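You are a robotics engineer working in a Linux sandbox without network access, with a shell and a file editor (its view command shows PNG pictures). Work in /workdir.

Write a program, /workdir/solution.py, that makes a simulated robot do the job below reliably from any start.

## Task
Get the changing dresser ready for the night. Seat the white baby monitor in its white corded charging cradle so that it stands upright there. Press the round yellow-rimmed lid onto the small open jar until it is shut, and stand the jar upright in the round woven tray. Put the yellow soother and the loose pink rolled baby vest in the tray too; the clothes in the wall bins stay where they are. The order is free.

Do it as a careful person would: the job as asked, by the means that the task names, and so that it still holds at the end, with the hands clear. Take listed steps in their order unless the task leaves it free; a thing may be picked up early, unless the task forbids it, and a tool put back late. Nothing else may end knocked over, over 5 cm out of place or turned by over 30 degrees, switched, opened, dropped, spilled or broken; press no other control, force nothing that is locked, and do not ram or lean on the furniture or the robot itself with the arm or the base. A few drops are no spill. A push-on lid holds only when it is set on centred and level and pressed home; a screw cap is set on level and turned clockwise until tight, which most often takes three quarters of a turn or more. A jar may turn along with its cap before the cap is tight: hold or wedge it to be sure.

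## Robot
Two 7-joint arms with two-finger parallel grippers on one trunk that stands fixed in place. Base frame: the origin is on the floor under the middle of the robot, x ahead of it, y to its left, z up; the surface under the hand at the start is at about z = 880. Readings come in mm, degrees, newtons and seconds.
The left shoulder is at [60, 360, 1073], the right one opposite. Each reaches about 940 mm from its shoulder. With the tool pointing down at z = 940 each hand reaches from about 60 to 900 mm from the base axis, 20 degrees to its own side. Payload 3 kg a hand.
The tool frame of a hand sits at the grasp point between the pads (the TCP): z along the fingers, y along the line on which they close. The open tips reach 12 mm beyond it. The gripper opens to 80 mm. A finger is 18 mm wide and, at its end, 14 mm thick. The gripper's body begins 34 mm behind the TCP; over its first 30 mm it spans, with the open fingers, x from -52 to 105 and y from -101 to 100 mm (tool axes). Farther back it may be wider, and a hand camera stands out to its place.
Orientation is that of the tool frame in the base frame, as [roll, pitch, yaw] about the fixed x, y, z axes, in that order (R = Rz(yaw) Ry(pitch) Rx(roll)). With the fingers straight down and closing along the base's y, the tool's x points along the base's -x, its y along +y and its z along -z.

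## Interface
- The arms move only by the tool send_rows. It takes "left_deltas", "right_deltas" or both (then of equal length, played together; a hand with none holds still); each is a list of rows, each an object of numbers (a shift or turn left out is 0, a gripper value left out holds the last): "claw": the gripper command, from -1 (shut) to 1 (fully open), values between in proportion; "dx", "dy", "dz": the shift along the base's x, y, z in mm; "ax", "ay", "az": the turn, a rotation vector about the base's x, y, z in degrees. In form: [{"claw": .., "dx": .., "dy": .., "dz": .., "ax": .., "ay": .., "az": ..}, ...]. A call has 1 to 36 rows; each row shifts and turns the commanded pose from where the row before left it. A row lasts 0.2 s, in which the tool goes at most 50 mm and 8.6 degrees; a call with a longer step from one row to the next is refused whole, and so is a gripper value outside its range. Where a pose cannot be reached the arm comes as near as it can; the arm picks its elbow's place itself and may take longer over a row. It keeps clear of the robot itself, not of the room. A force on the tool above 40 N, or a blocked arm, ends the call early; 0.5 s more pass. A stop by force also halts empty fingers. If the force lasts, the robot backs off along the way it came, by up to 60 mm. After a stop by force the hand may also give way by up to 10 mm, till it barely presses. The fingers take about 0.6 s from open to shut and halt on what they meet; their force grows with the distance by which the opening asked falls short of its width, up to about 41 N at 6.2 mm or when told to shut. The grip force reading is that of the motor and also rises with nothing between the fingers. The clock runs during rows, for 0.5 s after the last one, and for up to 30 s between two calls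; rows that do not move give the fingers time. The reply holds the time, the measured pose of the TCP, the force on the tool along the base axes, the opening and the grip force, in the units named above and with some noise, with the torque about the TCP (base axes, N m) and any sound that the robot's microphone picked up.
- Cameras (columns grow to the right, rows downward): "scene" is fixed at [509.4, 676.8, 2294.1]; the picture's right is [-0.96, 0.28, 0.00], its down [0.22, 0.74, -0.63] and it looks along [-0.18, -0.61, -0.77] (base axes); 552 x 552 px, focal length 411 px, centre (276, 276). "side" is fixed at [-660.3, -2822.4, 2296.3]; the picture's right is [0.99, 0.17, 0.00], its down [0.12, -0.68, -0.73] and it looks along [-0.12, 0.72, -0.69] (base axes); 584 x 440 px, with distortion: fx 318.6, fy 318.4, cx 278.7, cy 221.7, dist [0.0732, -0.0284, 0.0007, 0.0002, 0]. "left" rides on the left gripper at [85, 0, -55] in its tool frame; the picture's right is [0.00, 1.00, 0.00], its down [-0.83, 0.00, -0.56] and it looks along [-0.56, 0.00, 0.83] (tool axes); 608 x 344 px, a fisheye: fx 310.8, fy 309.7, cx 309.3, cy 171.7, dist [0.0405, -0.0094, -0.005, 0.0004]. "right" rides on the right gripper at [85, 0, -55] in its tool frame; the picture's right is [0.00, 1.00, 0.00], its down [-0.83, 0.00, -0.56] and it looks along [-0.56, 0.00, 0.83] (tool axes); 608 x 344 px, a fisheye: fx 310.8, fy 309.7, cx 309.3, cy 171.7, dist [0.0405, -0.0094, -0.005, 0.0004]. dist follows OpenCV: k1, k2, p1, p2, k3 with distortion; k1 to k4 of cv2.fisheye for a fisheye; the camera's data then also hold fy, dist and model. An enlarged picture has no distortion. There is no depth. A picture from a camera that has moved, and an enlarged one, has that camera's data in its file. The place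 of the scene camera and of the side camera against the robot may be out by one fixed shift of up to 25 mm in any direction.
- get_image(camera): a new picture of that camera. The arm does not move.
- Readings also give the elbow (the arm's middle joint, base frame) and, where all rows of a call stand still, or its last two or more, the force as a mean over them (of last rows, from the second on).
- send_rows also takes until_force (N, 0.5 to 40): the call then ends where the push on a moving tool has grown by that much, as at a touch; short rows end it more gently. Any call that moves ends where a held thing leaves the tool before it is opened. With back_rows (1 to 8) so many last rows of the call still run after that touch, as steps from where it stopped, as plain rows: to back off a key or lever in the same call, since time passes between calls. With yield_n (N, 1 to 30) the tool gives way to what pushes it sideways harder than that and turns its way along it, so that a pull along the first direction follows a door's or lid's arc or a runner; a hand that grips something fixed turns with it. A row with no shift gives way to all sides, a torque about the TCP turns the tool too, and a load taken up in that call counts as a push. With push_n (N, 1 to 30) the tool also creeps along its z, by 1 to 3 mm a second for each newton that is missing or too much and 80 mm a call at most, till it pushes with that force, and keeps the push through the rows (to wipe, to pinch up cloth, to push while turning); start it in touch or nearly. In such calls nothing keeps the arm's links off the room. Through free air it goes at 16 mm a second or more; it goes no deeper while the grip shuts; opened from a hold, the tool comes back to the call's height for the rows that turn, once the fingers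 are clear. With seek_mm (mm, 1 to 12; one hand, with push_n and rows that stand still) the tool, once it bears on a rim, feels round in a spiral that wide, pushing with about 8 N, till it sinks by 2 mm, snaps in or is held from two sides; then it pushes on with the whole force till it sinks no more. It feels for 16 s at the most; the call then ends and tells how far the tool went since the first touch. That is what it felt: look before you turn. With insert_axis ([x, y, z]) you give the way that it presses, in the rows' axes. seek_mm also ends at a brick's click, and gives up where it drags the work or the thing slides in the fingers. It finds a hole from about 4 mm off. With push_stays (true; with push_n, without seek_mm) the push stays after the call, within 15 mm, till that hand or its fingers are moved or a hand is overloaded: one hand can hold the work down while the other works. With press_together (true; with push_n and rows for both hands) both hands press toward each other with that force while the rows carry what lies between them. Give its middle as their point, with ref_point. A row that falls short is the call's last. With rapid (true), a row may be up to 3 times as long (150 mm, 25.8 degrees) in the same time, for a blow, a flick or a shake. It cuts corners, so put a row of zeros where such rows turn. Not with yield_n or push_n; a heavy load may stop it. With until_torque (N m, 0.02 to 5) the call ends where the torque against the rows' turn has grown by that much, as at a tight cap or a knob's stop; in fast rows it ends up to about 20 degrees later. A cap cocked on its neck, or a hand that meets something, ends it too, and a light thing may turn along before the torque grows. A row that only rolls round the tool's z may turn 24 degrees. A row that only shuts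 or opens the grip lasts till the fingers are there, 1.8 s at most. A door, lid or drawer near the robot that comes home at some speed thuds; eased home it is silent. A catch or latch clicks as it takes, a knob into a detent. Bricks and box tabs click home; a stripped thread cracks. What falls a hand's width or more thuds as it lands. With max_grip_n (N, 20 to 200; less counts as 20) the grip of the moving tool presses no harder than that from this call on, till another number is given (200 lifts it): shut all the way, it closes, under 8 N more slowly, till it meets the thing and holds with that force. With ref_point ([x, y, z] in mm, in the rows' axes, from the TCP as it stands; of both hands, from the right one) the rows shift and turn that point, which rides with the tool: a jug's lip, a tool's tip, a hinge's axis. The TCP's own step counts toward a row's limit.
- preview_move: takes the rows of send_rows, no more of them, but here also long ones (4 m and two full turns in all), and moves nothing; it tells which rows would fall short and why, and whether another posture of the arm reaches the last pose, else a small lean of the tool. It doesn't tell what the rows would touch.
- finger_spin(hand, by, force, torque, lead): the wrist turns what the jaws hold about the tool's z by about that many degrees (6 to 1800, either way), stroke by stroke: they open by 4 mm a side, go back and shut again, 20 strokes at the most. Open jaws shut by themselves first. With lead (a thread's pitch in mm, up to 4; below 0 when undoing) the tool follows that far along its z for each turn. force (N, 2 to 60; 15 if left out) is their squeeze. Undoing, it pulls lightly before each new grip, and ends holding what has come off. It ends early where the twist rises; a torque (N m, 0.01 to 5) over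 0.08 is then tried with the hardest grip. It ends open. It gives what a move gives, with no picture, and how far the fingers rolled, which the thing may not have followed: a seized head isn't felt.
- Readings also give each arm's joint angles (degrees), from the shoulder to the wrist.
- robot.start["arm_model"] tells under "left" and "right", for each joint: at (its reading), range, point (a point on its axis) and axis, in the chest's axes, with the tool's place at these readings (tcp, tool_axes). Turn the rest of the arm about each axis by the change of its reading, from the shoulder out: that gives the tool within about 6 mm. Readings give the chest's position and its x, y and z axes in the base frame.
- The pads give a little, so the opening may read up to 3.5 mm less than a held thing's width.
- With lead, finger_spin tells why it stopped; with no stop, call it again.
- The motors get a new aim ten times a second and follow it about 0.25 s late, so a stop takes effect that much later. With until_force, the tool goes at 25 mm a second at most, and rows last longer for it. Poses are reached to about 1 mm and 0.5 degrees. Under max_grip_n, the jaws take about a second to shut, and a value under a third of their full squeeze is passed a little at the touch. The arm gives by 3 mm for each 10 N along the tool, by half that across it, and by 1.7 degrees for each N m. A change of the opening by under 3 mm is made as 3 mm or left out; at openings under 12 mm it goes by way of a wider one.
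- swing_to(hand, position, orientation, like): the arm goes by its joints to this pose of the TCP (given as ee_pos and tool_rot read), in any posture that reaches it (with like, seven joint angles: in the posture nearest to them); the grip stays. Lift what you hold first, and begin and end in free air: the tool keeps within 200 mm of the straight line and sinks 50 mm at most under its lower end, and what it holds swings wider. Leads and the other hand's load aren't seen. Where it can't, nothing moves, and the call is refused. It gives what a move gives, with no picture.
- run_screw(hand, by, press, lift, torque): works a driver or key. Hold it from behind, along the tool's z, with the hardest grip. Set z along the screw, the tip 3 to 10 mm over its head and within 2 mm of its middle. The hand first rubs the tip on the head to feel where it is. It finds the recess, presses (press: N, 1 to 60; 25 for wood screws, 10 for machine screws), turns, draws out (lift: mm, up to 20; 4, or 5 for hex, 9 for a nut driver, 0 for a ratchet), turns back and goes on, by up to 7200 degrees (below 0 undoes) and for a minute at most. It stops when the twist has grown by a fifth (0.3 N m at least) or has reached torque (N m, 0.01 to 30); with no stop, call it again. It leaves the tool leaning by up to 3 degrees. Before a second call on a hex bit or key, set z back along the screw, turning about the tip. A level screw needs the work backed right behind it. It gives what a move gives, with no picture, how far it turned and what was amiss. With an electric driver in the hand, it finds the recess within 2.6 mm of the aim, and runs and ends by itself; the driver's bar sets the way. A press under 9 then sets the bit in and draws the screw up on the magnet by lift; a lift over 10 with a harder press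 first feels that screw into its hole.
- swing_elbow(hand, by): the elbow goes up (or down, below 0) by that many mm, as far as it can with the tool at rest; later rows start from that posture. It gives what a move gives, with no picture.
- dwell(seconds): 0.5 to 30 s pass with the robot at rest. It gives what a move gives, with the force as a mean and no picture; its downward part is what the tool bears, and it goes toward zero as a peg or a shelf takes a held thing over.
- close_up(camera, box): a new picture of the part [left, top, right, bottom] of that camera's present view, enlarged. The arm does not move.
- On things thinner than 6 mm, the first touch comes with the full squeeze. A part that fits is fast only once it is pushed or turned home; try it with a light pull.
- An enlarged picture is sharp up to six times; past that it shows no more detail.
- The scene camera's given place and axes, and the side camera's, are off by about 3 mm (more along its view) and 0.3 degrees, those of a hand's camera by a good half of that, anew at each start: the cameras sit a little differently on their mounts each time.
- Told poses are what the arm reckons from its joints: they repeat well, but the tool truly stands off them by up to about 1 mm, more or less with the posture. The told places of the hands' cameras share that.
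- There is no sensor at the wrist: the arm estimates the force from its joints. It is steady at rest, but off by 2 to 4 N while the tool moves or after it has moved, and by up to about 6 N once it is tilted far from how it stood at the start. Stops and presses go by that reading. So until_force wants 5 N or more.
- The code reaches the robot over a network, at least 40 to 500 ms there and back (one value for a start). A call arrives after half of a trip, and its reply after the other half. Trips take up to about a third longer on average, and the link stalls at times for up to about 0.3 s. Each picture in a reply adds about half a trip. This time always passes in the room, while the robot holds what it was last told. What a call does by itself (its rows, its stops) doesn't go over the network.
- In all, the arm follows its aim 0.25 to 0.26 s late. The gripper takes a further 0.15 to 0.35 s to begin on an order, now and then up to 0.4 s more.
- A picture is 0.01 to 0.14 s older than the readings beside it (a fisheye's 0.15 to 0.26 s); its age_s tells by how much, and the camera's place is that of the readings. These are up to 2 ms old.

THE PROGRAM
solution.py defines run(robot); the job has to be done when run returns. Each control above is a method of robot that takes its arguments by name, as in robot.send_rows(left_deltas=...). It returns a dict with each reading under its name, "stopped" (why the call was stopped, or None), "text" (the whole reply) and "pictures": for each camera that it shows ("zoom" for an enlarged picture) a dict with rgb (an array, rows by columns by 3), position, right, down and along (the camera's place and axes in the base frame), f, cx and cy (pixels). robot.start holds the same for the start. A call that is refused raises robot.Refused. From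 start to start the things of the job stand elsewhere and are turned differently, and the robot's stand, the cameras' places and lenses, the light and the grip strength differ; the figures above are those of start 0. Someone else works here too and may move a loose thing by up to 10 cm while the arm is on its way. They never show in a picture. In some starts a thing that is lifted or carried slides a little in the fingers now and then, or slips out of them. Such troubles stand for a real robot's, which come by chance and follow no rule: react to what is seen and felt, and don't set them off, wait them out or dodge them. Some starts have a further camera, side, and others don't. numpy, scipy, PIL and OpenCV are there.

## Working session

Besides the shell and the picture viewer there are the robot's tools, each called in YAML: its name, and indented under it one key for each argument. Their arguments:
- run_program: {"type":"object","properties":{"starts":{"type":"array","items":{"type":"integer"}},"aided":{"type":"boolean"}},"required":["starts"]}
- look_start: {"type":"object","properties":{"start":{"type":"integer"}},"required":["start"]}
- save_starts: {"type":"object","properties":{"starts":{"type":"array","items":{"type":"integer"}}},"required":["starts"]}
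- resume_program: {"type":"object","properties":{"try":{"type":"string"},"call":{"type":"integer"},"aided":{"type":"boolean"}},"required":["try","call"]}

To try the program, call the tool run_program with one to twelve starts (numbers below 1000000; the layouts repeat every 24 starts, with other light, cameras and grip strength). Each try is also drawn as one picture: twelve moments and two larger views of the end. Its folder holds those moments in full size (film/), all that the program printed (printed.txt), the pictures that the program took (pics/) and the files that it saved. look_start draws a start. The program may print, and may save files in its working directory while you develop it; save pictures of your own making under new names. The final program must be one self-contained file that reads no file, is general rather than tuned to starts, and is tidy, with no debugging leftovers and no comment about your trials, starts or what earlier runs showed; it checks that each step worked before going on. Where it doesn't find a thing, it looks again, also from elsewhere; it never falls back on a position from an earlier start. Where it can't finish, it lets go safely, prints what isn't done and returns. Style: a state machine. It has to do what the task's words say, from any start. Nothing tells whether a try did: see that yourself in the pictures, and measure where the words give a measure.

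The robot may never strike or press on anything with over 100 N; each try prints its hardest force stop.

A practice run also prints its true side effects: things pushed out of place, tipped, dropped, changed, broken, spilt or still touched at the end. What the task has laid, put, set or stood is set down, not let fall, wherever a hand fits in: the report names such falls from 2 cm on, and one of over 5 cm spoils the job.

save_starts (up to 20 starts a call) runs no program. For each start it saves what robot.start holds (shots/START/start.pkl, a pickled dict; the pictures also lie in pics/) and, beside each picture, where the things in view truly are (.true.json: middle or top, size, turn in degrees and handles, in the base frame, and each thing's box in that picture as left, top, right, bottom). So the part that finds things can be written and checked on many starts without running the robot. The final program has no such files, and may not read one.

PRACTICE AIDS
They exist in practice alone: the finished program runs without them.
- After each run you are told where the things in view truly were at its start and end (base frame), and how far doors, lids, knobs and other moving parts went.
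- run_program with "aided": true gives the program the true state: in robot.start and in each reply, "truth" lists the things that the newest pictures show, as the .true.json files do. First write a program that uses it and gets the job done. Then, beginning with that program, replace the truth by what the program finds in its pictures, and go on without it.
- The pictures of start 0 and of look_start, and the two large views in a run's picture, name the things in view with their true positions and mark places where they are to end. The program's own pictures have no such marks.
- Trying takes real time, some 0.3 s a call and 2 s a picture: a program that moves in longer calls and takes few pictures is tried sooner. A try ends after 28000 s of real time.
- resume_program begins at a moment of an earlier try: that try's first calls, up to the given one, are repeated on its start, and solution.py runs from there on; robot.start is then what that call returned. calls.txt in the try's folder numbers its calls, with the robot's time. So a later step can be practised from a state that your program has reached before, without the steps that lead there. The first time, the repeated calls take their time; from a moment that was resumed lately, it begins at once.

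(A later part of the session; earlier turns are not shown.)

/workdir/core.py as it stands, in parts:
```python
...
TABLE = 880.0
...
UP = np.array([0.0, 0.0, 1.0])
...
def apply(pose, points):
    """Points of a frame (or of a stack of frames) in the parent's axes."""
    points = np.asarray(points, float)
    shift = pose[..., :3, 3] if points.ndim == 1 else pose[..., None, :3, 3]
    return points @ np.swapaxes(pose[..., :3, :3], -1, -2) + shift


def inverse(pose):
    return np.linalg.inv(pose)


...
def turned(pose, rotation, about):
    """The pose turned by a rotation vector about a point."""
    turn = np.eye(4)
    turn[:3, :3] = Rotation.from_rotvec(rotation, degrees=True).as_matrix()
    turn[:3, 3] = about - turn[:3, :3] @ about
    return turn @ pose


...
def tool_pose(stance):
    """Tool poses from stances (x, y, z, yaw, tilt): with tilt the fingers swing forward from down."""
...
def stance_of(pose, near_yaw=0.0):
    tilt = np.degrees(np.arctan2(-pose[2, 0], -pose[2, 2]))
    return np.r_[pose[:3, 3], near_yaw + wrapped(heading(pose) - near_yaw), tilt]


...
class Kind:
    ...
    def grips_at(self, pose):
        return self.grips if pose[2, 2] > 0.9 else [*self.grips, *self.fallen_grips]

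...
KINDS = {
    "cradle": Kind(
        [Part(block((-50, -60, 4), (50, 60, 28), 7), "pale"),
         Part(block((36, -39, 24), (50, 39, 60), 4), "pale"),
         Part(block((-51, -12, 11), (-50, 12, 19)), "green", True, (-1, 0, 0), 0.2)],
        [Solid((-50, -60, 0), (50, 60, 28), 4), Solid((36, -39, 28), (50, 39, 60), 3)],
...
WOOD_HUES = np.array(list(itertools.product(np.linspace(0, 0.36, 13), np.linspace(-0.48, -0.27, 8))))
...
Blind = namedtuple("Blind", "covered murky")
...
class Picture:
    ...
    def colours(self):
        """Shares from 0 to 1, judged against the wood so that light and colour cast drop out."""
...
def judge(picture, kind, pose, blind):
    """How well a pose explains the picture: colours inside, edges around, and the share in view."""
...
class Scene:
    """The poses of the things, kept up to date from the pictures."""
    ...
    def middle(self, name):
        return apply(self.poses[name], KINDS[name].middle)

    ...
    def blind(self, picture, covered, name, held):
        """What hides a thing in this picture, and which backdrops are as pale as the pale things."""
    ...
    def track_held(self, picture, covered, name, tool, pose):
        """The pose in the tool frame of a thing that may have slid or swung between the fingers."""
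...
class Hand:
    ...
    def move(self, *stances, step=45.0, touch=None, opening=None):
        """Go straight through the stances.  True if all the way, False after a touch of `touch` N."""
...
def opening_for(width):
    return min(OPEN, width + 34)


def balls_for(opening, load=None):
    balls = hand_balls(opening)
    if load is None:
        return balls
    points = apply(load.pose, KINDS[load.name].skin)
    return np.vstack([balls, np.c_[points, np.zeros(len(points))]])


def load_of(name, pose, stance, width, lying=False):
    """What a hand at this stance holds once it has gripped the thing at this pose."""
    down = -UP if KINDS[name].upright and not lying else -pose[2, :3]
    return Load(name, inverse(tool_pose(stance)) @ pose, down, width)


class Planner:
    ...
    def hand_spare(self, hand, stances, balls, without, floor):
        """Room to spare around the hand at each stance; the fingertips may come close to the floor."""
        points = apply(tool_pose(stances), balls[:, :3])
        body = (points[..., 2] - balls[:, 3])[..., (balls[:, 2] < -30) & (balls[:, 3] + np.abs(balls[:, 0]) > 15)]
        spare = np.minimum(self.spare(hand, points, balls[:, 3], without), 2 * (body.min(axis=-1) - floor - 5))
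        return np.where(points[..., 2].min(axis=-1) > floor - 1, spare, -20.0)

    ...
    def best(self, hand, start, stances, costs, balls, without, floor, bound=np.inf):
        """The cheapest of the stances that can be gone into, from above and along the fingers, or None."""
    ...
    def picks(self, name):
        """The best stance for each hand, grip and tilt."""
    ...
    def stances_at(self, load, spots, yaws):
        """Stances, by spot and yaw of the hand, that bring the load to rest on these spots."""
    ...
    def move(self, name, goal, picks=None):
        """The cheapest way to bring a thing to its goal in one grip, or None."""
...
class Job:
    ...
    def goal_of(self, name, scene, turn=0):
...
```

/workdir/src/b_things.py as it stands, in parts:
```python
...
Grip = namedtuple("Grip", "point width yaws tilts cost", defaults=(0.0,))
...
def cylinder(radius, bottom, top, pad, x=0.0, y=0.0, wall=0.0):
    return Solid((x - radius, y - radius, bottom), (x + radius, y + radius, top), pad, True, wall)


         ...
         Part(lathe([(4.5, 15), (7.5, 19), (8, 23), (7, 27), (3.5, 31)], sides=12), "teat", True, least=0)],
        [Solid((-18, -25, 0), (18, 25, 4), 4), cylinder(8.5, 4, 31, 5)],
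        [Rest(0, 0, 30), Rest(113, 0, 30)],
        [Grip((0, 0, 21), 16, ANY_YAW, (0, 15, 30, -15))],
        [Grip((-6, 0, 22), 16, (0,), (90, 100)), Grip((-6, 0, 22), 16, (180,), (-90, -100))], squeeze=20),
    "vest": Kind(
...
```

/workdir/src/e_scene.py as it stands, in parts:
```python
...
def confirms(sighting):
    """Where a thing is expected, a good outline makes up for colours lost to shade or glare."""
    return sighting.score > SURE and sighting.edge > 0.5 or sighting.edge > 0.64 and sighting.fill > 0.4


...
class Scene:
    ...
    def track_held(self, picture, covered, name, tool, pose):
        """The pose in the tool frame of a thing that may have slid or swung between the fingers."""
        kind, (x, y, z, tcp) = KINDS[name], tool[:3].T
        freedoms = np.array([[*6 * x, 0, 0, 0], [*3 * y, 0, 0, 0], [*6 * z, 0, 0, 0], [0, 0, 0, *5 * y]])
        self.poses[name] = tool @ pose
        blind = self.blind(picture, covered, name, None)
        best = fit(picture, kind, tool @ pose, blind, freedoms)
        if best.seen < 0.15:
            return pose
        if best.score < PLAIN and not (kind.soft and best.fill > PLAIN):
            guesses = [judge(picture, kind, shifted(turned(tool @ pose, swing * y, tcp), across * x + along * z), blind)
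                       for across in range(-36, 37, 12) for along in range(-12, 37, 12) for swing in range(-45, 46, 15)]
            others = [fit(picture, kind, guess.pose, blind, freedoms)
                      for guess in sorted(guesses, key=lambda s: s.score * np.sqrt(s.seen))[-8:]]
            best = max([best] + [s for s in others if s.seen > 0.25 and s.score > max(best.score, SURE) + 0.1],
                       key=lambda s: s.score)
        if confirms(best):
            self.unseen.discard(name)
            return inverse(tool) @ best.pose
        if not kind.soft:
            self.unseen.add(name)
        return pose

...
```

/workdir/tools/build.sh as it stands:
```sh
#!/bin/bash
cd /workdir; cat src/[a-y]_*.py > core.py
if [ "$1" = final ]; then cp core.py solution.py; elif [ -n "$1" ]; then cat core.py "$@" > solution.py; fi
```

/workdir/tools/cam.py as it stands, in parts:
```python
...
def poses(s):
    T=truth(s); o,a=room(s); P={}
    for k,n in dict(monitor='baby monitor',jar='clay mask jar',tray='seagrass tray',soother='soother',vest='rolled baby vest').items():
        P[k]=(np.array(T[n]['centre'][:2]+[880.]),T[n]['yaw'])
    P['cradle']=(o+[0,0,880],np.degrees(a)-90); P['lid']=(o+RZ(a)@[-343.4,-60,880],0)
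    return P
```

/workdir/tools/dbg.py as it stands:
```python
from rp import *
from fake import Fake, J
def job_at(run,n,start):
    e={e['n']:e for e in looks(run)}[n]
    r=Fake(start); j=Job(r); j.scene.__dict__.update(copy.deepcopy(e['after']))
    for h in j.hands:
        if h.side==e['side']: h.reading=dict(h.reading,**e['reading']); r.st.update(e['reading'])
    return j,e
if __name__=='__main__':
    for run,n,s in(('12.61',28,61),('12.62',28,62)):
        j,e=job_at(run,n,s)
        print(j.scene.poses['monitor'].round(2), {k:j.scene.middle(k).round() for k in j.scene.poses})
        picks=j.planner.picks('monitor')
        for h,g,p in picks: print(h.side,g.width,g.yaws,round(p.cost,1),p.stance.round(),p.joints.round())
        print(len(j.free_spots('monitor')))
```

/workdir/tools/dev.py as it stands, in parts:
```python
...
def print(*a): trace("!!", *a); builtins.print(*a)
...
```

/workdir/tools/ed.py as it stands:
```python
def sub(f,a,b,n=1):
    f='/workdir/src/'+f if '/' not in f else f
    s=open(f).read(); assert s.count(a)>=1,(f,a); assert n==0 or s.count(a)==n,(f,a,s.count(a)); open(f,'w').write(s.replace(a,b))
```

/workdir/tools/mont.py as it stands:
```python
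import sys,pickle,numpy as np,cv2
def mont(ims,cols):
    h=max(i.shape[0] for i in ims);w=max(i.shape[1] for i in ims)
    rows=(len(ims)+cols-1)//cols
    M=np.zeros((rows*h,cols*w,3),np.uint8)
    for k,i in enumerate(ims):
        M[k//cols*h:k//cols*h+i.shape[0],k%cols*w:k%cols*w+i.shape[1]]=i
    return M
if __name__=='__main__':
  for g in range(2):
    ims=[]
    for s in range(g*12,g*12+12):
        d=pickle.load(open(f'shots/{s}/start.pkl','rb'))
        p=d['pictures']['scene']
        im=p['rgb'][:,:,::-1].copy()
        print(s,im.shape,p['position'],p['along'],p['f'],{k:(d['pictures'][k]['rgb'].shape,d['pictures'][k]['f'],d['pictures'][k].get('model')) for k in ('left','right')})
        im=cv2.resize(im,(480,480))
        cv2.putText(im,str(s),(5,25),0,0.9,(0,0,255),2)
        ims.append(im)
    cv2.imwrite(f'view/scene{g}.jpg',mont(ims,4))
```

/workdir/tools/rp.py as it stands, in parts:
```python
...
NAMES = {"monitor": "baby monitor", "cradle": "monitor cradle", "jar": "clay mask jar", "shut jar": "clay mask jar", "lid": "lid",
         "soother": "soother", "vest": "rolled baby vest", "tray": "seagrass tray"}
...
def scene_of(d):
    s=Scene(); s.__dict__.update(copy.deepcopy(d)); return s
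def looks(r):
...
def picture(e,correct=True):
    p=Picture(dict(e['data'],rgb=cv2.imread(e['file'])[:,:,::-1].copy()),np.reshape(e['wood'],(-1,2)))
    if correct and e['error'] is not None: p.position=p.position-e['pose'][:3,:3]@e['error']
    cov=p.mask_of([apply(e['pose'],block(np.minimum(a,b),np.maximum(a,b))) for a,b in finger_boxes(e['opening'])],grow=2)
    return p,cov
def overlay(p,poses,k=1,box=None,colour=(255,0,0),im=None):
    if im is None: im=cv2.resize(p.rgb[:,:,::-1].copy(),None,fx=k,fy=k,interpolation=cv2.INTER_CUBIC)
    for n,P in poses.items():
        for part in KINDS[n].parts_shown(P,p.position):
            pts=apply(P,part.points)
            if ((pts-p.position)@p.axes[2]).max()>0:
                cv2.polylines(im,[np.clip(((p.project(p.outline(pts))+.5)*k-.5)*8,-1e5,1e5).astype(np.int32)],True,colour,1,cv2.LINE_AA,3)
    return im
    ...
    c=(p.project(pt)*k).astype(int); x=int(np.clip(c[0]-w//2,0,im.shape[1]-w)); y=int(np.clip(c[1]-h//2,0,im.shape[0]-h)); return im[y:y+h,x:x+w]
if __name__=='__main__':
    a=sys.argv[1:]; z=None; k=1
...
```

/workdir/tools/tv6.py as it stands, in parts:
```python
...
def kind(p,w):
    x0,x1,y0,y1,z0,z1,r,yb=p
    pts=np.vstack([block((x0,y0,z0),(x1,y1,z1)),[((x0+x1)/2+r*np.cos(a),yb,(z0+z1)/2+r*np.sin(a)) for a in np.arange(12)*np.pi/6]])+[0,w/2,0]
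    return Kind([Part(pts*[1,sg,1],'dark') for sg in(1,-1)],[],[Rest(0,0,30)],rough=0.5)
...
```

```bash
cd /workdir/tools && cat drop.py && cat > d6.py <<'E'
from dbg import *
np.set_printoptions(suppress=True,precision=2,linewidth=200)
j,e=job_at('14.81',181,81)
P=j.scene.poses['soother']; print(P, {k:j.scene.middle(k).round() for k in j.scene.poses}, j.scene.lost)
print([t for t in e['truth'] if t['name']=='soother'])
k=KINDS['soother']
for g in k.grips_at(P):
  for tilt in g.tilts:
    tools=P@tool_pose([(*g.point,y,tilt) for y in g.yaws])
    for t in tools:
        if abs(t[2,1])<.05:
            st=stance_of(t); print(g.point,tilt,st, j.planner.hand_spare(j.hands[0],st[None],balls_for(opening_for(g.width)),('soother',),TABLE))
print(j.planner.picks('soother'))
E
OMP_NUM_THREADS=1 timeout 200 python3 d6.py; OMP_NUM_THREADS=1 python3 rp.py 14.81 181 -z soother 5
```

```text
# ---- practice only: lay one thing down wrongly on purpose, then stop once it is done
import os
START = int(os.getcwd().split("start")[-1]) if "start" in os.getcwd() else int(os.environ.get("START", 0))
X, Y, Z = np.eye(3)
CASES = [("monitor", None), ("monitor", None), ("monitor", Y), ("monitor", -Y), ("lid", Z), ("lid", Z),
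         ("shut jar", None), ("shut jar", None), ("soother", None), ("soother", None), ("jar", None), ("jar", None)]
WHAT, DOWN = CASES[START % 12] if START < 100 else (None, None)
_load_of, _choose, _release, _grasp, _pending = load_of, Dev.choose, Dev.release, Dev.grasp, Job.pending
ON = [False]
def load_of(name, pose, stance, width, lying=False):
    load = _load_of(name, pose, stance, width, lying)
    if not ON[0]: return load
    if DOWN is not None: return load._replace(down=DOWN)
    ahead = tool_pose(stance)[:3, 2] * (1, 1, 0)
    a = np.radians(80 if name == 'soother' else 90)
    return load._replace(down=pose[:3, :3].T @ (np.sin(a) * ahead / (np.linalg.norm(ahead) + 1e-9) - np.cos(a) * UP))
def choose(self):
    sc = self.scene
    if not self.tries["dropped"] and WHAT in sc.names and WHAT not in sc.lost:
        _g = KINDS[WHAT].grips; KINDS[WHAT].grips = _g + KINDS[WHAT].fallen_grips; picks = self.planner.picks(WHAT); KINDS[WHAT].grips = _g
        if WHAT == "lid":
            self.move = first(self.planner.move(WHAT, g, picks) for g in self.free_spots(WHAT))
        else:
            ON[0] = True
            if WHAT == "soother":
                KINDS["soother"].grips.append(Grip((0, 0, 23), 16, (0, 180), (32,))); picks = self.planner.picks(WHAT); KINDS["soother"].grips.pop()
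            picks = [p for p in picks if (p[1].width == 66 or WHAT != 'monitor' or DOWN is not None) and abs(p[2].stance[4]) > (41 if WHAT == 'monitor' and DOWN is None else 31) and (DOWN is None or abs(tool_pose(p[2].stance)[:3, 1] @ sc.poses[WHAT][:3, :3] @ DOWN) < 0.1)]
            self.move = first(self.planner.move(WHAT, g._replace(headings=None), picks) for g in self.free_spots(WHAT))
        if self.move:
            self.tries["dropped"] = 1; self.place = self.move.place; print("SABOTAGE", WHAT, _f(self.move.pick, 0), _f(self.move.place, 0)); return State.APPROACH
        ON[0] = False
    return _choose(self)
def grasp(self):
    r = _grasp(self)
    return State.HAND_OVER if WHAT == "lid" and self.tries["dropped"] == 1 else r
def release(self):
    r = _release(self)
    if self.tries["dropped"] == 1:
        self.tries["dropped"] = 2; ON[0] = False; self.scene.lost.add(WHAT); print("dropped", WHAT)
    return r
_let_go = Job.let_go
def let_go(self, hand):
    _let_go(self, hand)
    if self.tries["dropped"] == 1: self.tries["dropped"] = 2; ON[0] = False; print("dropped by let_go", WHAT)
def pending(self):
    keep = {"shut jar": ("lid", "shut jar"), "jar": ("lid",)}.get(WHAT, (WHAT,))
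    names = _pending(self)
    return names if not self.tries["dropped"] or set(names) & set(keep) else []
Dev.choose, Dev.grasp, Dev.release, Dev.pending, Dev.let_go = choose, grasp, release, pending, let_go
[[ -0.02   1.     0.04 477.17]
 [  0.39   0.05  -0.92  -1.46]
 [ -0.92   0.    -0.39 897.51]
 [  0.     0.     0.     1.  ]] {'cradle': array([701., 295., 896.]), 'monitor': array([701., 296., 964.]), 'soother': array([477.,  -3., 897.]), 'vest': array([ 759., -199.,  909.]), 'tray': array([ 719., -201.,  904.]), 'shut jar': array([ 647., -170.,  911.])} set()
[{'name': 'soother', 'centre': [479.0, -14.0, 893.0], 'size': [50.0, 36.0, 31.0], 'yaw': -178.0, 'tilt': 111, 'foot_top_z': [871.0, 915.0]}]
(0, 0, 21) 0 [ 478.08  -20.77  889.3   -87.3  -113.  ] [-20.]
(0, 0, 21) 0 [478.08 -20.77 889.3   92.7  113.  ] [-20.]
(0, 0, 21) 15 [478.08 -20.77 889.3  -87.3  -98.  ] [-20.]
(0, 0, 21) 15 [478.08 -20.77 889.3   92.7  128.  ] [-20.]
(0, 0, 21) 30 [478.08 -20.77 889.3  -87.3  -83.  ] [-20.]
(0, 0, 21) 30 [478.08 -20.77 889.3   92.7  143.  ] [-20.]
(0, 0, 21) -15 [ 478.08  -20.77  889.3   -87.3  -128.  ] [-20.]
(0, 0, 21) -15 [478.08 -20.77 889.3   92.7   98.  ] [-20.]
(-6, 0, 22) 90 [478.23 -24.04 894.43 -87.3  -23.  ] [32.24]
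(-6, 0, 22) 100 [478.23 -24.04 894.43 -87.3  -13.  ] [42.01]
(-6, 0, 22) -90 [478.23 -24.04 894.43  92.7   23.  ] [32.24]
(-6, 0, 22) -100 [478.23 -24.04 894.43  92.7   13.  ] [42.01]
[(<core.Hand object at 0x7fcd9eea2850>, Grip(point=(-6, 0, 22), width=16, yaws=(180,), tilts=(-90, -100), cost=0.0), Option(cost=np.float64(0.8784316943930592), stance=array([478.23, -24.04, 894.43,  92.7 ,  13.  ]), joints=array([ 22.17,  12.3 ,  15.41, 134.88,  16.72,  26.83, -70.19]))), (<core.Hand object at 0x7fcd9eea2850>, Grip(point=(-6, 0, 22), width=16, yaws=(180,), tilts=(-90, -100), cost=0.0), Option(cost=np.float64(0.9450983610597259), stance=array([478.23, -24.04, 894.43,  92.7 ,  23.  ]), joints=array([ 24.42,  11.89,  13.25, 135.95,  41.46,  24.78, -92.44]))), (<core.Hand object at 0x7fcd9eb641a0>, Grip(point=(-6, 0, 22), width=16, yaws=(0,), tilts=(90, 100), cost=0.0), Option(cost=np.float64(0.9667972794821567), stance=array([478.23, -24.04, 894.43, -87.3 , -13.  ]), joints=array([ 20.71,  23.89,  25.42, 114.66, -22.84,  55.74, -27.27]))), (<core.Hand object at 0x7fcd9eb641a0>, Grip(point=(-6, 0, 22), width=16, yaws=(0,), tilts=(90, 100), cost=0.0), Option(cost=np.float64(1.0334639461488233), stance=array([478.23, -24.04, 894.43, -87.3 , -23.  ]), joints=array([ 22.36,  28.73,  27.13, 107.28, -28.91,  68.79, -22.8 ]))), (<core.Hand object at 0x7fcd9eea2850>, Grip(point=(-6, 0, 22), width=16, yaws=(0,), tilts=(90, 100), cost=0.0), Option(cost=np.float64(1.2568534945457492), stance=array([478.23, -24.04, 894.43, -87.3 , -23.  ]), joints=array([ 22.98,  11.95,  14.67, 136.01,  40.95,  24.59,  87.89]))), (<core.Hand object at 0x7fcd9eea2850>, Grip(point=(-6, 0, 22), width=16, yaws=(0,), tilts=(90, 100), cost=0.0), Option(cost=np.float64(1.5004700883234634), stance=array([478.23,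 -24.04, 894.43, -87.3 , -13.  ]), joints=array([ 23.98,  12.21,  13.65, 134.84,  17.51,  26.94, 109.25]))), (<core.Hand object at 0x7fcd9eb641a0>, Grip(point=(-6, 0, 22), width=16, yaws=(180,), tilts=(-90, -100), cost=0.0), Option(cost=np.float64(2.827357673602262), stance=array([478.23, -24.04, 894.43,  92.7 ,  23.  ]), joints=array([-72.54, -60.64, 106.5 , 106.07,  41.11,  74.97, 110.96]))), (<core.Hand object at 0x7fcd9eb641a0>, Grip(point=(-6, 0, 22), width=16, yaws=(180,), tilts=(-90, -100), cost=0.0), Option(cost=np.float64(2.881306638462381), stance=array([478.23, -24.04, 894.43,  92.7 ,  13.  ]), joints=array([-75.54, -45.69, 114.  , 113.43,  36.91,  61.29, 112.91])))]
```

View /workdir/view/a.jpg

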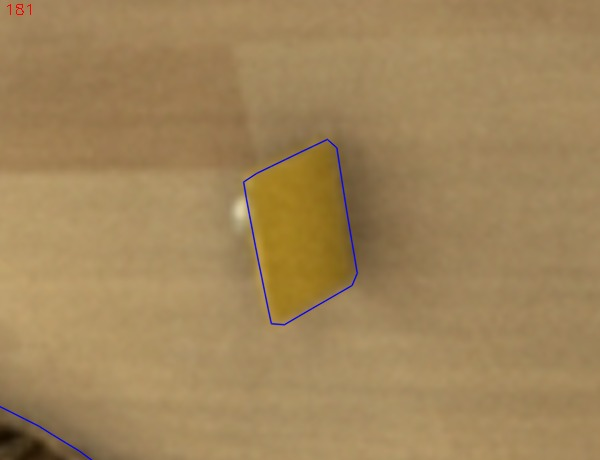

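```bash
cd /workdir/tools && cat > d6.py <<'E'
from dbg import *
np.set_printoptions(suppress=True,precision=2,linewidth=200)
j,e=job_at('14.81',181,81)
P=j.scene.poses['soother']; k=KINDS['soother']
g=j.goal_of('soother',j.scene)
print(j.planner.move('soother',g))
h,gr,p=j.planner.picks('soother')[0]
load=load_of('soother',P,p.stance,16)
st=j.planner.stances_at(load,g.spots,[0,90])
print(st[0], apply(tool_pose(st[0,0])@load.pose,k.skin)[:,2].min())
E
OMP_NUM_THREADS=1 timeout 200 python3 d6.py
```

```text
None
[[ 698.28 -201.13  900.43    0.     13.  ]
 [ 719.21 -222.07  900.43   90.     13.  ]] 883.569407314829
```

```bash
cd /workdir/tools && python3 - <<'E'
from ed import sub
sub('b_things.py','cylinder(8.5, 4, 31, 5)','cylinder(7.5, 4, 28, 7)')
E
./build.sh; OMP_NUM_THREADS=1 timeout 200 python3 d6.py | cut -c1-600 | head -5; grep -n "can't be brought" -B28 -A8 ../runs/014_start101/trace.txt | cut -c1-260
```

```text
None
[[ 698.28 -201.13  900.43    0.     13.  ]
 [ 719.21 -222.07  900.43   90.     13.  ]] 885.3743516762412
171-  #150 look r | *shut j s0.93v0.7 e[0.0 1.2 1.2]T1 in[8.9 -0.1 28.1]
172-SET_DOWN
173-  #151 t241 send_rows r n20 uf6 [589.8 -366.8 915.5 -25.1 16.2] w62.6 g29.9 F[0 -1 -2] J[-3 7 2 140 -21 19 43] stopped in row 8 (right hand): TOUCH
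174-RELEASE
175-  #152 t243 send_rows r n2 uf- [589.7 -366.7 915.5 -25.1 16.2] w79.5 g0.0 F[0 -1 -1] J[-3 7 2 140 -21 19 43] 
176-  #153 t245 send_rows r n7 uf- [572.4 -358.1 982.4 -25.1 16.2] w79.5 g0.1 F[-1 -0 -1] J[-2 -4 3 142 -15 28 38] 
177-  #154 look r | tray s0.78v0.8 e[-1.0 2.9] | soothe s0.81v0.9 e[-0.4 0.1] | vest s0.91v0.6 e[-1.1 -0.3] | shut j s0.86v1.0 e[-0.5 1.0]
178-SURVEY
179-  #156 t249 send_rows r n10 uf- [353.0 -236.6 1220.3 -4.4 -8.0] w79.5 g0.0 F[0 -1 0] J[12 -39 6 131 6 95 21] 
180-  #157 look r | cradle s0.92v0.5 | tray s0.66v0.7 e[-1.0 2.9] | monito s0.84v1.0 e[-2.4 0.5] | vest s0.82v1.0 e[-1.1 -0.3] | shut j s0.66v1.0 e[-0.5 1.0]
181-CHOOSE
182-  MOVE monitor left cost 4.1 w34 [352 -137 976 -110 30] -> [758 171 1004 -95 30]  cpu0.2
183-APPROACH
184-  #159 t252 send_rows r n8 uf- [249.6 -468.9 1229.4 0.1 -0.3] w79.5 g0.0 F[-1 -1 -1] J[6 -66 -17 142 -16 103 -5] 
185-  #161 t257 send_rows l n18 uf- [365.1 -105.2 1036.0 -109.9 30.0] w67.9 g0.0 F[2 1 -1] J[71 -2 -18 131 39 41 -86] 
186-  #162 look l | monito s0.79v0.7 e[-0.5 0.6]
187-  #163 t260 send_rows l n9 uf8 [361.3 -120.4 1006.5 -111.5 30.0] w67.9 g0.1 F[-2 1 0] J[71 3 -17 130 44 39 -90] 
188-  #164 look l | monito s0.81v0.5 e[-0.9 0.3]
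189-  #165 t263 send_rows l n10 uf8 [353.7 -137.2 976.0 -111.9 30.0] w67.9 g0.1 F[0 0 1] J[71 8 -15 129 48 36 -94] 
190-  #166 look l | monito s0.81v0.4 e[-0.5 -0.1]
191-GRASP
192-  #167 t266 send_rows l n1 uf- [353.7 -137.2 976.1 -112.0 30.0] w33.9 g29.9 F[0 0 1] J[71 8 -15 128 48 36 -94] 
193-  #168 t267 send_rows l n2 uf- [353.7 -137.2 976.1 -112.0 30.0] w33.9 g30.4 F[0 0 1] J[71 8 -15 128 48 36 -94] 
194-  #169 t268 send_rows l n4 uf- [354.1 -136.5 991.1 -111.9 30.0] w33.9 g30.0 F[-1 1 -1] J[71 6 -16 128 46 38 -92] 
195-  #170 look l | *monito s0.80v0.4 e[-0.4 -2.0 -1.4] in[40.9 -0.0 89.0]
196-CARRY
197-  #172 t271 send_rows l n5 uf- [386.5 -105.6 993.9 -110.3 30.0] w33.9 g30.7 F[-1 1 -2] J[68 5 -18 129 46 39 -94] 
198-  #173 look l | *monito s0.73v0.5 tilt13 e[-1.9 -6.2 1.8] in[47.9 0.6 78.8]
199:!! CARRY: the monitor can't be brought to its place
200-RECOVER
201-CARRY
202-  #175 t275 send_rows l n4 uf- [412.9 -78.9 991.9 -106.7 33.2] w33.9 g30.5 F[-0 -1 -3] J[65 4 -19 131 51 39 -99] 
203-  #176 look l | *monito s0.78v0.6 tilt8 e[-2.3 -7.2 0.9]T3 in[46.4 0.3 82.4]
204-  #177 t277 send_rows l n4 uf- [440.0 -50.3 989.3 -102.6 36.8] w33.9 g30.3 F[0 1 -2] J[62 4 -20 132 57 40 -105] 
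205-  #178 look l | *monito s0.79v0.5 e[-1.5 -6.4 1.0]T7 in[44.0 0.4 84.8]
206-  #180 t279 send_rows l n4 uf- [466.2 -24.5 989.8 -99.1 37.6] w33.9 g29.8 F[-1 1 -2] J[60 4 -22 132 58 41 -106] 
207-  #181 look l | *monito s0.82v0.5 e[-1.1 -5.7 1.1]T8 in[43.7 0.4 85.9]
```

```bash
cd /workdir/tools && cat >> d6.py <<'E'
st=j.planner.stances_at(load,g.spots,np.arange(-180,180,20))
balls=balls_for(50,load)
sp=j.planner.hand_spare(h,st,balls,('soother',None),886); print(sp.max(1))
i,k2=np.unravel_index(sp.argmax(),sp.shape); print(st[i,k2])
for n in list(j.scene.poses):
    sp=j.planner.hand_spare(h,st,balls,('soother',n),886); print(n,sp.max())
E
OMP_NUM_THREADS=1 timeout 200 python3 d6.py | cut -c1-600; sed -n 207,260p ../runs/014_start101/trace.txt | cut -c1-200; OMP_NUM_THREADS=1 python3 rp.py 14.101 170 173 176 181
```

```text
None
[[ 698.28 -201.13  900.43    0.     13.  ]
 [ 719.21 -222.07  900.43   90.     13.  ]] 885.3743516762412
[ -6.06 -23.86 -12.05  -6.06 -19.47 -11.8   -2.94  -2.94 -11.36 -33.42 -30.63 -23.72  -6.06  -6.04  -3.97 -12.48 -27.08  -7.51  -3.03  -2.94  -2.94  -2.94  -2.94 -11.96 -24.41]
[ 680.46 -247.55  900.43   60.     13.  ]
cradle -2.937131037886388
monitor -2.937131037886388
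soother -2.937131037886388
vest 2.5106568913687397
tray 36.008603515743744
shut jar -2.7197010562297237
  #181 look l | *monito s0.82v0.5 e[-1.1 -5.7 1.1]T8 in[43.7 0.4 85.9]
  #182 t282 send_rows l n4 uf- [493.1 1.9 988.1 -95.2 38.5] w33.9 g30.3 F[0 -2 -2] J[57 4 -23 131 60 41 -107] 
  #183 look l | *monito s0.85v0.5 e[0.0 -3.8 1.2]T9 in[42.5 0.3 85.8]
  #185 t284 send_rows l n3 uf- [493.0 -3.3 990.3 -95.2 34.1] w33.9 g30.0 F[-0 1 -3] J[58 4 -23 131 53 39 -101] 
  #186 look l | *monito s0.90v0.6 e[-0.6 -1.8 0.6]T4 in[41.9 0.2 85.9]
SET_DOWN
  #187 t287 send_rows l n21 uf6 [492.6 -4.2 977.4 -95.2 33.0] w33.9 g29.5 F[1 0 -1] J[58 6 -22 130 54 39 -101] stopped in row 8 (left hand): TOUCH
RELEASE
  #188 t288 send_rows l n2 uf- [492.6 -4.2 977.4 -95.2 33.0] w67.9 g0.0 F[0 -0 -1] J[58 6 -22 130 54 39 -101] 
  #189 t290 send_rows l n7 uf- [496.5 34.5 1036.0 -95.2 33.3] w67.9 g0.1 F[-2 1 -2] J[55 -3 -24 132 43 44 -95] 
  #190 look l | monito s0.88v1.0 e[-1.1 -0.1]
SURVEY
  #192 t295 send_rows l n16 uf- [385.0 162.6 1219.7 -4.6 -8.2] w80.0 g0.0 F[-2 2 -1] J[30 -27 -0 123 3 92 25] 
  #193 look l | cradle s0.91v1.0 | tray s0.68v0.6 e[-1.0 2.9] | monito s0.87v1.0 e[-1.1 -0.1] | vest s0.88v1.0 e[-1.1 -0.3] | shut j s0.69v0.8 e[-0.5 1.0]
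CHOOSE
  MOVE monitor left cost 3.5 w34 [492 -8 976 -95 30] -> [758 171 1004 -95 30]  cpu0.2
APPROACH
  #195 t300 send_rows l n16 uf- [494.8 26.6 1036.1 -95.1 30.1] w67.9 g0.0 F[0 0 -1] J[53 -2 -21 131 39 43 -90] 
  #196 look l | monito s0.89v1.0 e[-1.0 -0.2]
  #197 t303 send_rows l n9 uf8 [493.3 9.3 1005.4 -95.1 30.1] w67.9 g0.0 F[-0 2 -1] J[54 2 -20 131 44 40 -93] 
  #198 look l | monito s0.89v0.9 e[-0.8 -0.2]
  #199 t306 send_rows l n9 uf8 [492.2 -8.0 976.5 -95.1 29.9] w67.9 g0.0 F[-0 1 1] J[54 6 -18 130 48 38 -96] 
  #200 look l | monito s0.93v0.7 e[-0.8 -0.3]
GRASP
  #201 t309 send_rows l n1 uf- [492.2 -8.0 976.6 -95.1 29.9] w33.9 g30.3 F[-0 1 1] J[54 6 -18 130 48 38 -96] 
  #202 t310 send_rows l n2 uf- [492.2 -8.0 976.6 -95.1 29.9] w33.9 g30.1 F[-0 1 1] J[54 6 -18 130 48 38 -96] 
  #203 t312 send_rows l n4 uf- [491.9 -8.1 991.8 -95.1 29.7] w33.9 g29.4 F[-0 2 -2] J[54 4 -18 130 46 38 -93] 
  #204 look l | *monito s0.95v0.6 e[0.2 -0.2 -0.0]T1 in[40.4 -0.1 88.4]
CARRY
  #206 t314 send_rows l n5 uf- [522.9 22.6 996.5 -94.7 29.8] w33.9 g30.3 F[0 -1 -2] J[51 6 -20 127 45 43 -96] 
  #207 look l | *monito s0.96v0.6 e[-0.1 -0.2 -0.1] in[40.3 -0.2 88.2]
  #208 t317 send_rows l n5 uf- [553.2 53.7 1000.8 -94.7 29.6] w33.9 g30.0 F[-1 0 -2] J[48 7 -22 124 44 46 -99] 
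  #209 look l | *monito s0.97v0.6 e[-0.3 -0.3 0.4]T1 in[40.8 -0.0 87.7]
  #210 t319 send_rows l n5 uf- [585.2 84.2 1006.0 -95.2 29.3] w33.9 g29.4 F[0 -0 -1] J[44 10 -23 120 43 51 -102] 
  #211 look l | *monito s0.97v0.6 e[-0.4 -0.7 0.6]T1 in[40.9 0.1 87.6]
  #212 t321 send_rows l n5 uf- [616.4 116.3 1010.5 -94.7 29.6] w33.9 g30.2 F[1 1 -4] J[44 13 -28 115 44 56 -105] 
  #213 look l | cradle s0.95v0.2 e[-0.4 0.2] | *monito s0.97v0.6 e[-0.5 -0.0 0.5] in[40.8 -0.1 87.2]
  #214 t324 send_rows l n5 uf- [646.9 146.7 1015.3 -94.3 29.2] w33.9 g30.1 F[1 0 -2] J[40 17 -29 109 44 60 -106] 
  #215 look l | cradle s0.83v0.5 e[-0.2 1.8] | *monito s0.97v0.6 e[-0.5 -0.5 0.4]T1 in[41.1 0.2 86.9]
  #216 t326 send_rows l n5 uf- [677.9 177.7 1019.8 -94.4 29.3] w33.9 g30.3 F[-0 0 -3] J[36 21 -30 103 45 64 -109] 
  #217 look l | cradle s0.93v0.7 e[-2.2 2.0] | *monito s0.97v0.6 e[-0.6 -0.5 0.6]T1 in[40.9 -0.1 87.4]
  #218 t328 send_rows l n5 uf- [717.9 173.8 1019.4 -94.3 29.1] w33.9 g30.3 F[-2 -1 -2] J[34 29 -30 92 47 69 -108] 
  #219 look l | cradle s0.93v0.5 e[-2.6 2.6] | *monito s0.96v0.5 e[-0.9 -0.1 1.0]T1 in[40.5 -0.1 86.6]
  #220 t330 send_rows l n4 uf- [757.7 171.4 1019.9 -95.0 29.5] w33.9 g29.9 F[-0 -0 -2] J[29 36 -28 80 48 74 -106] 
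  #221 look l | cradle s0.81v0.4 e[-2.2 2.2] | *monito s0.96v0.4 e[-0.2 0.4 1.6] in[41.0 -0.2 86.3]
SET_DOWN
  #222 t333 send_rows l n21 uf6 [757.4 172.3 1005.2 -94.9 29.5] w33.9 g30.3 F[-2 -0 -2] J[29 37 -28 81 49 73 -108] stopped in row 8 (left hand): TOUCH
RELEASE
  #223 t335 send_rows l n2 uf- [757.4 172.3 1005.4 -95.0 29.5] w67.9 g0.0 F[-2 -0 0] J[29 37 -28 81 49 72 -108] 
  #224 t337 send_rows l n7 uf- [760.2 206.2 1065.8 -95.0 29.6] w67.9 g0.1 F[-3 -1 -1] J[25 34 -28 77 46 79 -106] 
  #225 look l | cradle s0.86v0.4 e[-2.2 1.6] | monito s0.84v0.6 e[-0.3 1.2]
SURVEY
  #227 t343 send_rows l n23 uf- [383.0 168.5 1220.5 -4.9 -7.7] w80.0 g0.1 F[-2 -0 1] J[12 -29 13 123 8 92 18] 
  #228 look l | cradle s0.91v0.6 | tray s0.71v0.7 e[-1.0 2.9] | vest s0.88v1.0 e[-1.1 -0.3] | shut j s0.69v0.8 e[-0.5 1.0]
```

View /workdir/view/a.jpg

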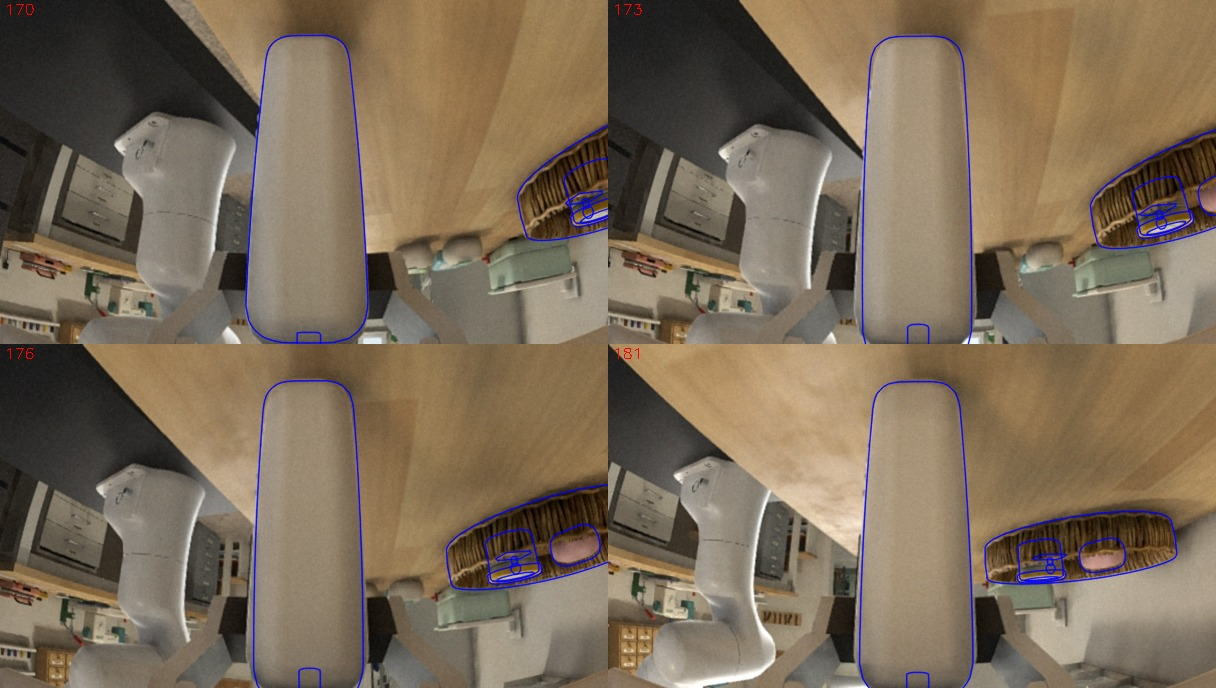

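```bash
cd /workdir/tools && python3 - <<'E'
from ed import sub
sub('b_things.py','[Grip((-6, 0, 22), 16, (0,), (90, 100)), Grip((-6, 0, 22), 16, (180,), (-90, -100))]','[Grip((-7, 0, 24), 16, (0,), (100, 113)), Grip((-7, 0, 24), 16, (180,), (-100, -113))]')
E
./build.sh; OMP_NUM_THREADS=1 timeout 200 python3 d6.py | cut -c1-400 | head -1; cat th.py; cat ds.py
```

```text
Move(cost=np.float64(3.866565765260191), name='soother', hand=<core.Hand object at 0x7fbe438ae710>, grip=Grip(point=(-7, 0, 24), width=16, yaws=(180,), tilts=(-100, -113), cost=0.0), pick=array([478.34, -26.26, 894.57,  92.7 ,  -0.  ]), place=array([ 650.02, -274.71,  900.57,   52.7 ,    0.  ]), goal=Goal(spots=array([[ 719.21, -201.13,  886.  ],
"""held tracking replay: th.py [RUN:N ...] (all held looks if none)"""
from rp import *
import time
np.set_printoptions(precision=1,suppress=True,linewidth=200)
def one(e,draw=None):
    p,cov=picture(e); sc=scene_of(e['scene']); sc.__dict__.setdefault('anchor',None); L=e['load']
    sq=e['pose']@np.diag([1,min((e['opening']+2.5)/L.width,1),1,1]); t=time.time()
    P=sc.track_held(p,cov,L.name,sq,L.pose); t=time.time()-t
    T=e['T'].get(NAMES[L.name]); k=KINDS[L.name]
    if P is None: return f"{e['run']}:{e['n']} {L.name} NONE",True,p,e['pose']@L.pose
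    W=e['pose']@P; c=apply(W,(k.points.min(0)+k.points.max(0))/2); err=c-T['centre'] if T else np.zeros(3)
    tilt=angle_between(W[:3,2],UP)
    return f"{e['run']}:{e['n']} {L.name} err {err} tilt {tilt:.0f} true {T and T.get('tilt',0)} t{t:.1f}",t>0.5 or np.abs(err).max()>4 and L.name not in('vest','shut jar'),p,W
if len(sys.argv)>1 and ':' in sys.argv[1]:
    ims=[]
    for a in sys.argv[1:]:
        r,n=a.split(':'); e=[e for e in looks(r) if e['n']==int(n)][0]; s,_,p,W=one(e); print(s); ims.append(overlay(p,{e['load'].name:W}))
    cv2.imwrite('/workdir/view/a.jpg',mont(ims,2),[1,90])
else:
    for d in sorted(sum([glob.glob(f'/workdir/runs/{int(a):03d}_start*') for a in sys.argv[1:]],[])):
        r=os.path.basename(d).replace('_start','.')
        for e in looks(r):
            if e['load']:
                s,bad,_,_=one(e)
                if bad: print(s)
"""data set: every logged look with a scene of true poses"""
from rp import *
def all_runs():
    out=[]
    for d in sorted(glob.glob('/workdir/runs/*/log.pkl')):
        b=os.path.basename(os.path.dirname(d)); out.append(f"{int(b[:3])}.{b.split('start')[1]}")
    return out
def true_pose(n,t):
    k=KINDS[n]; P=frame(yaw=t.get('yaw',0)+90); c=(k.points.min(0)+k.points.max(0))/2
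    P=shifted(P,np.array(t['centre'])-apply(P,c))
    z=t['foot_top_z'][0]; P[2,3]=min((880,886,908),key=lambda f:abs(f-z))
    return P if abs(P[2,3]-z)<2.5 and t.get('tilt',0)<3 else None
def truths(e):
    sc=scene_of(e['after']); sure=set(); held=e['load_after'].name if e['load_after'] else None
    for t in e['truth']:
        if t.get('centre',[0,0,2000])[2]>1130: continue
        for n in sc.names:
            if NAMES[n]==t['name'] and n!=held:
                P=true_pose(n,t)
                if P is not None: sc.poses[n]=P; sure.add(n); sc.doubt=getattr(sc,'doubt',{}); sc.doubt[n]=1
    sc.lost={n for n in sc.names if n not in sc.poses}
    return sc,sure,held
def cover(e,p,cov,sc,held):
    if held: cov=cov|p.mask_of([apply(sc.poses[held],q.points) for q in KINDS[held].parts],grow=4)
    return cov
```

```bash
cd /workdir/tools && cat > th2.py <<'E'
from rp import *
from multiprocessing import Pool
np.set_printoptions(precision=1,suppress=True,linewidth=200)
_blind=Scene.blind
def variant(v,sc,p,cov,name,sq,pose):
    if 'B' in v: sc.blind=lambda *a:(lambda b:Blind(b.covered,b.covered))(_blind(sc,*a))
    P=sc.track_held(p,cov,name,sq,pose)
    if 'C' in v:
        b=sc.blind(p,cov,name,None); k=KINDS[name]
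        d=np.abs(apply(P-pose,k.points)).max()
        if judge(p,k,sq@P,b).score<judge(p,k,sq@pose,b).score+0.006*(d-3): P=pose
    return P,name in sc.unseen
V=['A','B','C','BC']
def one(d):
    r=os.path.basename(d).replace('_start','.'); out=[]; cur=None; last=None
    for e in looks(r):
        L=e['load']
        if not L or (r=='014.90' and e['side']=='left'): cur=None; continue
        if cur is None: cur={v:L.pose for v in V}
        p,cov=picture(e); T=e['T'].get(NAMES[L.name]); k=KINDS[L.name]; row=[]
        sq=e['pose']@np.diag([1,min((e['opening']+2.5)/L.width,1),1,1])
        for v in V:
            cur[v],un=variant(v,scene_of(e['scene']),p,cov,L.name,sq,cur[v])
            c=apply(e['pose']@cur[v],(k.points.min(0)+k.points.max(0))/2); row+=[np.linalg.norm(c-T['centre']) if T else np.nan,un]
        if T: out.append((L.name,r,e['n'],row))
    return out
if __name__=='__main__':
    R=sum(Pool(2).map(one,sorted(sum([glob.glob(f'/workdir/runs/{int(a):03d}_start*') for a in sys.argv[1:]],[]))),[])
    for n in KINDS:
        X=[x for x in R if x[0]==n]
        if not X: continue
        A=np.array([x[3] for x in X],float); print(n,len(A),V,'unseen',A[:,1::2].sum(0)); A=A[:,::2]; print(np.percentile(A,[50,90,97,100],axis=0))
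        for i in np.argsort(-np.ptp(A,axis=1))[:5]: print('   ',X[i][1:3],A[i])
E
OMP_NUM_THREADS=1 timeout 560 python3 th2.py 14
```

```text
jar 5 ['A', 'B', 'C', 'BC'] unseen [0. 0. 0. 0.]
[[0.8 0.8 0.8 0.8]
 [0.9 0.9 0.9 0.9]
 [0.9 0.9 0.9 0.9]
 [0.9 0.9 0.9 0.9]]
    ('014.104', 115) [0.4 0.6 0.4 0.6]
    ('014.104', 120) [0.8 0.8 0.8 0.8]
    ('014.104', 118) [0.8 0.8 0.8 0.8]
    ('014.104', 124) [0.9 0.9 0.9 0.9]
    ('014.104', 122) [0.5 0.5 0.5 0.5]
lid 54 ['A', 'B', 'C', 'BC'] unseen [0. 0. 0. 0.]
[[1.1 1.1 1.1 1.1]
 [1.5 1.5 1.5 1.5]
 [1.7 1.7 1.7 1.7]
 [1.8 1.8 1.8 1.8]]
    ('014.100', 50) [1.3 1.3 1.3 1.3]
    ('014.100', 53) [1.4 1.4 1.4 1.4]
    ('014.100', 55) [1.6 1.6 1.6 1.6]
    ('014.100', 58) [0.9 0.9 0.9 0.9]
    ('014.101', 16) [0.8 0.8 0.8 0.8]
shut jar 89 ['A', 'B', 'C', 'BC'] unseen [0. 0. 0. 0.]
[[ 1.6  1.6  1.6  1.6]
 [ 3.1  3.   3.1  3. ]
 [14.6 14.6 14.6 14.6]
 [15.2 14.9 15.2 14.9]]
    ('014.78', 72) [15.2  2.4 15.2  2.4]
    ('014.78', 75) [14.5 14.6 14.5 14.6]
    ('014.78', 77) [14.9 14.9 14.9 14.9]
    ('014.84', 135) [1.7 1.7 1.7 1.7]
    ('014.74', 193) [1.6 1.6 1.6 1.6]
monitor 95 ['A', 'B', 'C', 'BC'] unseen [1. 1. 1. 1.]
[[ 1.2  1.1  1.1  1.1]
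 [ 3.2  2.2  2.4  2.2]
 [ 6.7  4.7  4.5  4.7]
 [ 9.1 16.1  9.1 16.1]]
    ('014.84', 16) [ 9.1 16.1  9.1 16.1]
    ('014.74', 32) [ 3.2 10.   3.2 10. ]
    ('014.101', 176) [7.7 1.7 2.4 1.7]
    ('014.101', 178) [6.7 1.2 1.5 1.2]
    ('014.101', 173) [6.7 1.5 2.1 1.5]
soother 86 ['A', 'B', 'C', 'BC'] unseen [0. 0. 0. 0.]
[[1.2 1.2 1.2 1.2]
 [4.5 4.5 4.4 4.4]
 [5.  5.  5.  5. ]
 [5.2 5.2 5.2 5.2]]
    ('014.81', 21) [4.7 4.7 4.2 4.2]
    ('014.81', 23) [4.5 4.5 4.5 4.5]
    ('014.81', 25) [3.8 3.8 3.8 3.8]
    ('014.81', 27) [5.2 5.2 5.2 5.2]
    ('014.81', 29) [4.9 4.9 4.9 4.9]
vest 76 ['A', 'B', 'C', 'BC'] unseen [0. 0. 0. 0.]
[[  6.7   6.7   6.6   6.6]
 [377.7 377.7 377.7 377.7]
 [423.9 423.9 423.9 423.9]
 [448.9 448.9 448.9 448.9]]
    ('014.103', 83) [1.9 1.9 1.1 1.1]
    ('014.102', 84) [6.2 6.2 5.4 5.4]
    ('014.103', 85) [2.  2.  1.3 1.3]
    ('014.102', 89) [6.2 6.2 5.6 5.6]
    ('014.103', 89) [1.9 1.9 1.3 1.3]
```

```bash
cd /workdir/tools && python3 - <<'E'
from ed import sub
sub('e_scene.py','''        if confirms(best):
            self.unseen.discard(name)
            return inverse(tool) @ best.pose
''','''        if confirms(best):
            self.unseen.discard(name)
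            change = np.abs(apply(best.pose - tool @ pose, kind.points)).max()
            gain = best.score - judge(picture, kind, tool @ pose, blind).score
            return inverse(tool) @ best.pose if gain > 0.006 * (change - 3) else pose
''')
E
./build.sh; cat mk.py; OMP_NUM_THREADS=1 timeout 500 python3 mk.py 14.90 14.100 14.101 14.102 14.103 14.104 14.105 | cut -c1-1200
```

```text
from rp import *
import core
# for every look in which the standing/lying monitor is tracked: marks of the four ways round
for run in sys.argv[1:]:
    out=[]
    for e in looks(run):
        sc=scene_of(e['after'])
        if 'monitor' in sc.lost or 'monitor' not in sc.poses or (e['load_after'] and e['load_after'].name=='monitor'): continue
        p,cov=picture(e); k=KINDS['monitor']; P=sc.poses['monitor']
        if e['load_after']: n=e['load_after'].name; cov|=p.mask_of([apply(sc.poses[n],q.points) for q in KINDS[n].parts],grow=4)
        b=sc.blind(p,cov,'monitor',None); s=judge(p,k,P,b)
        if s.seen<.2 or not p.shows_well(k,P): continue
        s=fit(p,k,P,b)
        if not confirms(s): out.append(f"{e['n']}:X{s.score:.2f}"); continue
        o=[judge(p,k,Q,b).mark for Q in [turned(s.pose,180*a,apply(s.pose,k.middle)) for a in s.pose[:3,:3].T] if Q[2,2]>-.5]
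        out.append(f"{e['n']}:{s.mark:.0f}/{max(o):.0f}"+('!!' if max(o)>1.3*s.mark+10 else ''))
    print(run,' '.join(out[:22]))
14.90 5:X0.51 10:58/0 15:1706/1104 19:125/165 24:51/0 29:1702/1091 33:132/170 38:57/0 43:1666/1089 47:129/172 52:59/0 57:1688/1081 61:140/174 67:50/0 72:1660/1099 76:137/171 81:62/0 86:1708/1109 90:149/174 96:54/0 101:1695/1100 105:139/174
14.100 5:0/0 8:681/301 10:929/527 12:0/0 35:651/306 166:92/0
14.101 5:60/0 35:62/0 66:148/0 89:154/0 118:153/0 157:156/0 162:786/342 164:1076/652 166:0/0 190:572/303 193:75/0 196:635/272 198:975/570 200:0/0 225:693/270 236:95/1
14.102 5:54/0 9:620/0 11:984/0 13:0/0 30:862/0 170:107/7
14.103 0:190/0 0:7/0 5:0/0 8:820/413 10:1085/676 12:0/0 35:674/282 178:98/2
14.104 0:161/0 0:117/0 5:36/0 8:652/283 10:822/449 12:0/0 29:665/291 202:91/0
14.105 0:60/0 0:100/0 5:39/0 8:711/326 10:1028/635 12:0/0 33:711/315 173:95/1
```

```bash
cd /workdir/tools && cat > d7.py <<'E'
from rp import *
L={e['n']:e for e in looks(sys.argv[1])}; ims=[]
for n in map(int,sys.argv[2:]):
    e=L[n]; e['wood']=WOOD_HUES; p,cov=picture(e); sc=scene_of(e['after']); P=sc.poses['monitor']; k=KINDS['monitor']
    Q=turned(P,180*UP,apply(P,k.middle)); b=sc.blind(p,cov,'monitor',None)
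    print(p.wood,judge(p,k,P,b)[1:],judge(p,k,Q,b)[1:])
    ims+=[overlay(p,{'monitor':P},im=overlay(p,{'monitor':Q},colour=(0,0,255))),cv2.cvtColor((255*p.colours['blue']).astype(np.uint8),8)]
cv2.imwrite('/workdir/view/a.jpg',mont(ims,2))
E
OMP_NUM_THREADS=1 python3 d7.py 14.90 10 15 19
```

```text
[ 0.23847598 -0.4094001 ] (np.float32(0.97912633), np.float64(0.8801354593295475), 0.9348878416783412, np.float64(0.8782494588534675), np.float32(56.47407)) (np.float32(0.94679224), np.float64(0.6537790934397512), 0.9259899069610599, np.float64(0.33958253651153275), np.float32(0.0))
[ 0.04698975 -0.26923203] (np.float32(0.92192966), np.float64(0.6736704237643474), 0.983078764024012, np.float64(0.5475062910323941), np.float32(291.6295)) (np.float32(0.9766012), np.float64(0.8786129470701264), 0.9645615671645125, np.float64(0.8727088727973243), np.float32(641.8454))
[ 0.0544148  -0.29447272] (np.float32(0.9227815), np.float64(0.7083243068652993), 1.0, np.float64(0.338833587454402), np.float32(0.0)) (np.float32(0.96573144), np.float64(0.9131038187021845), 0.9913458128365545, np.float64(0.8584152545637335), np.float32(66.0316))
```

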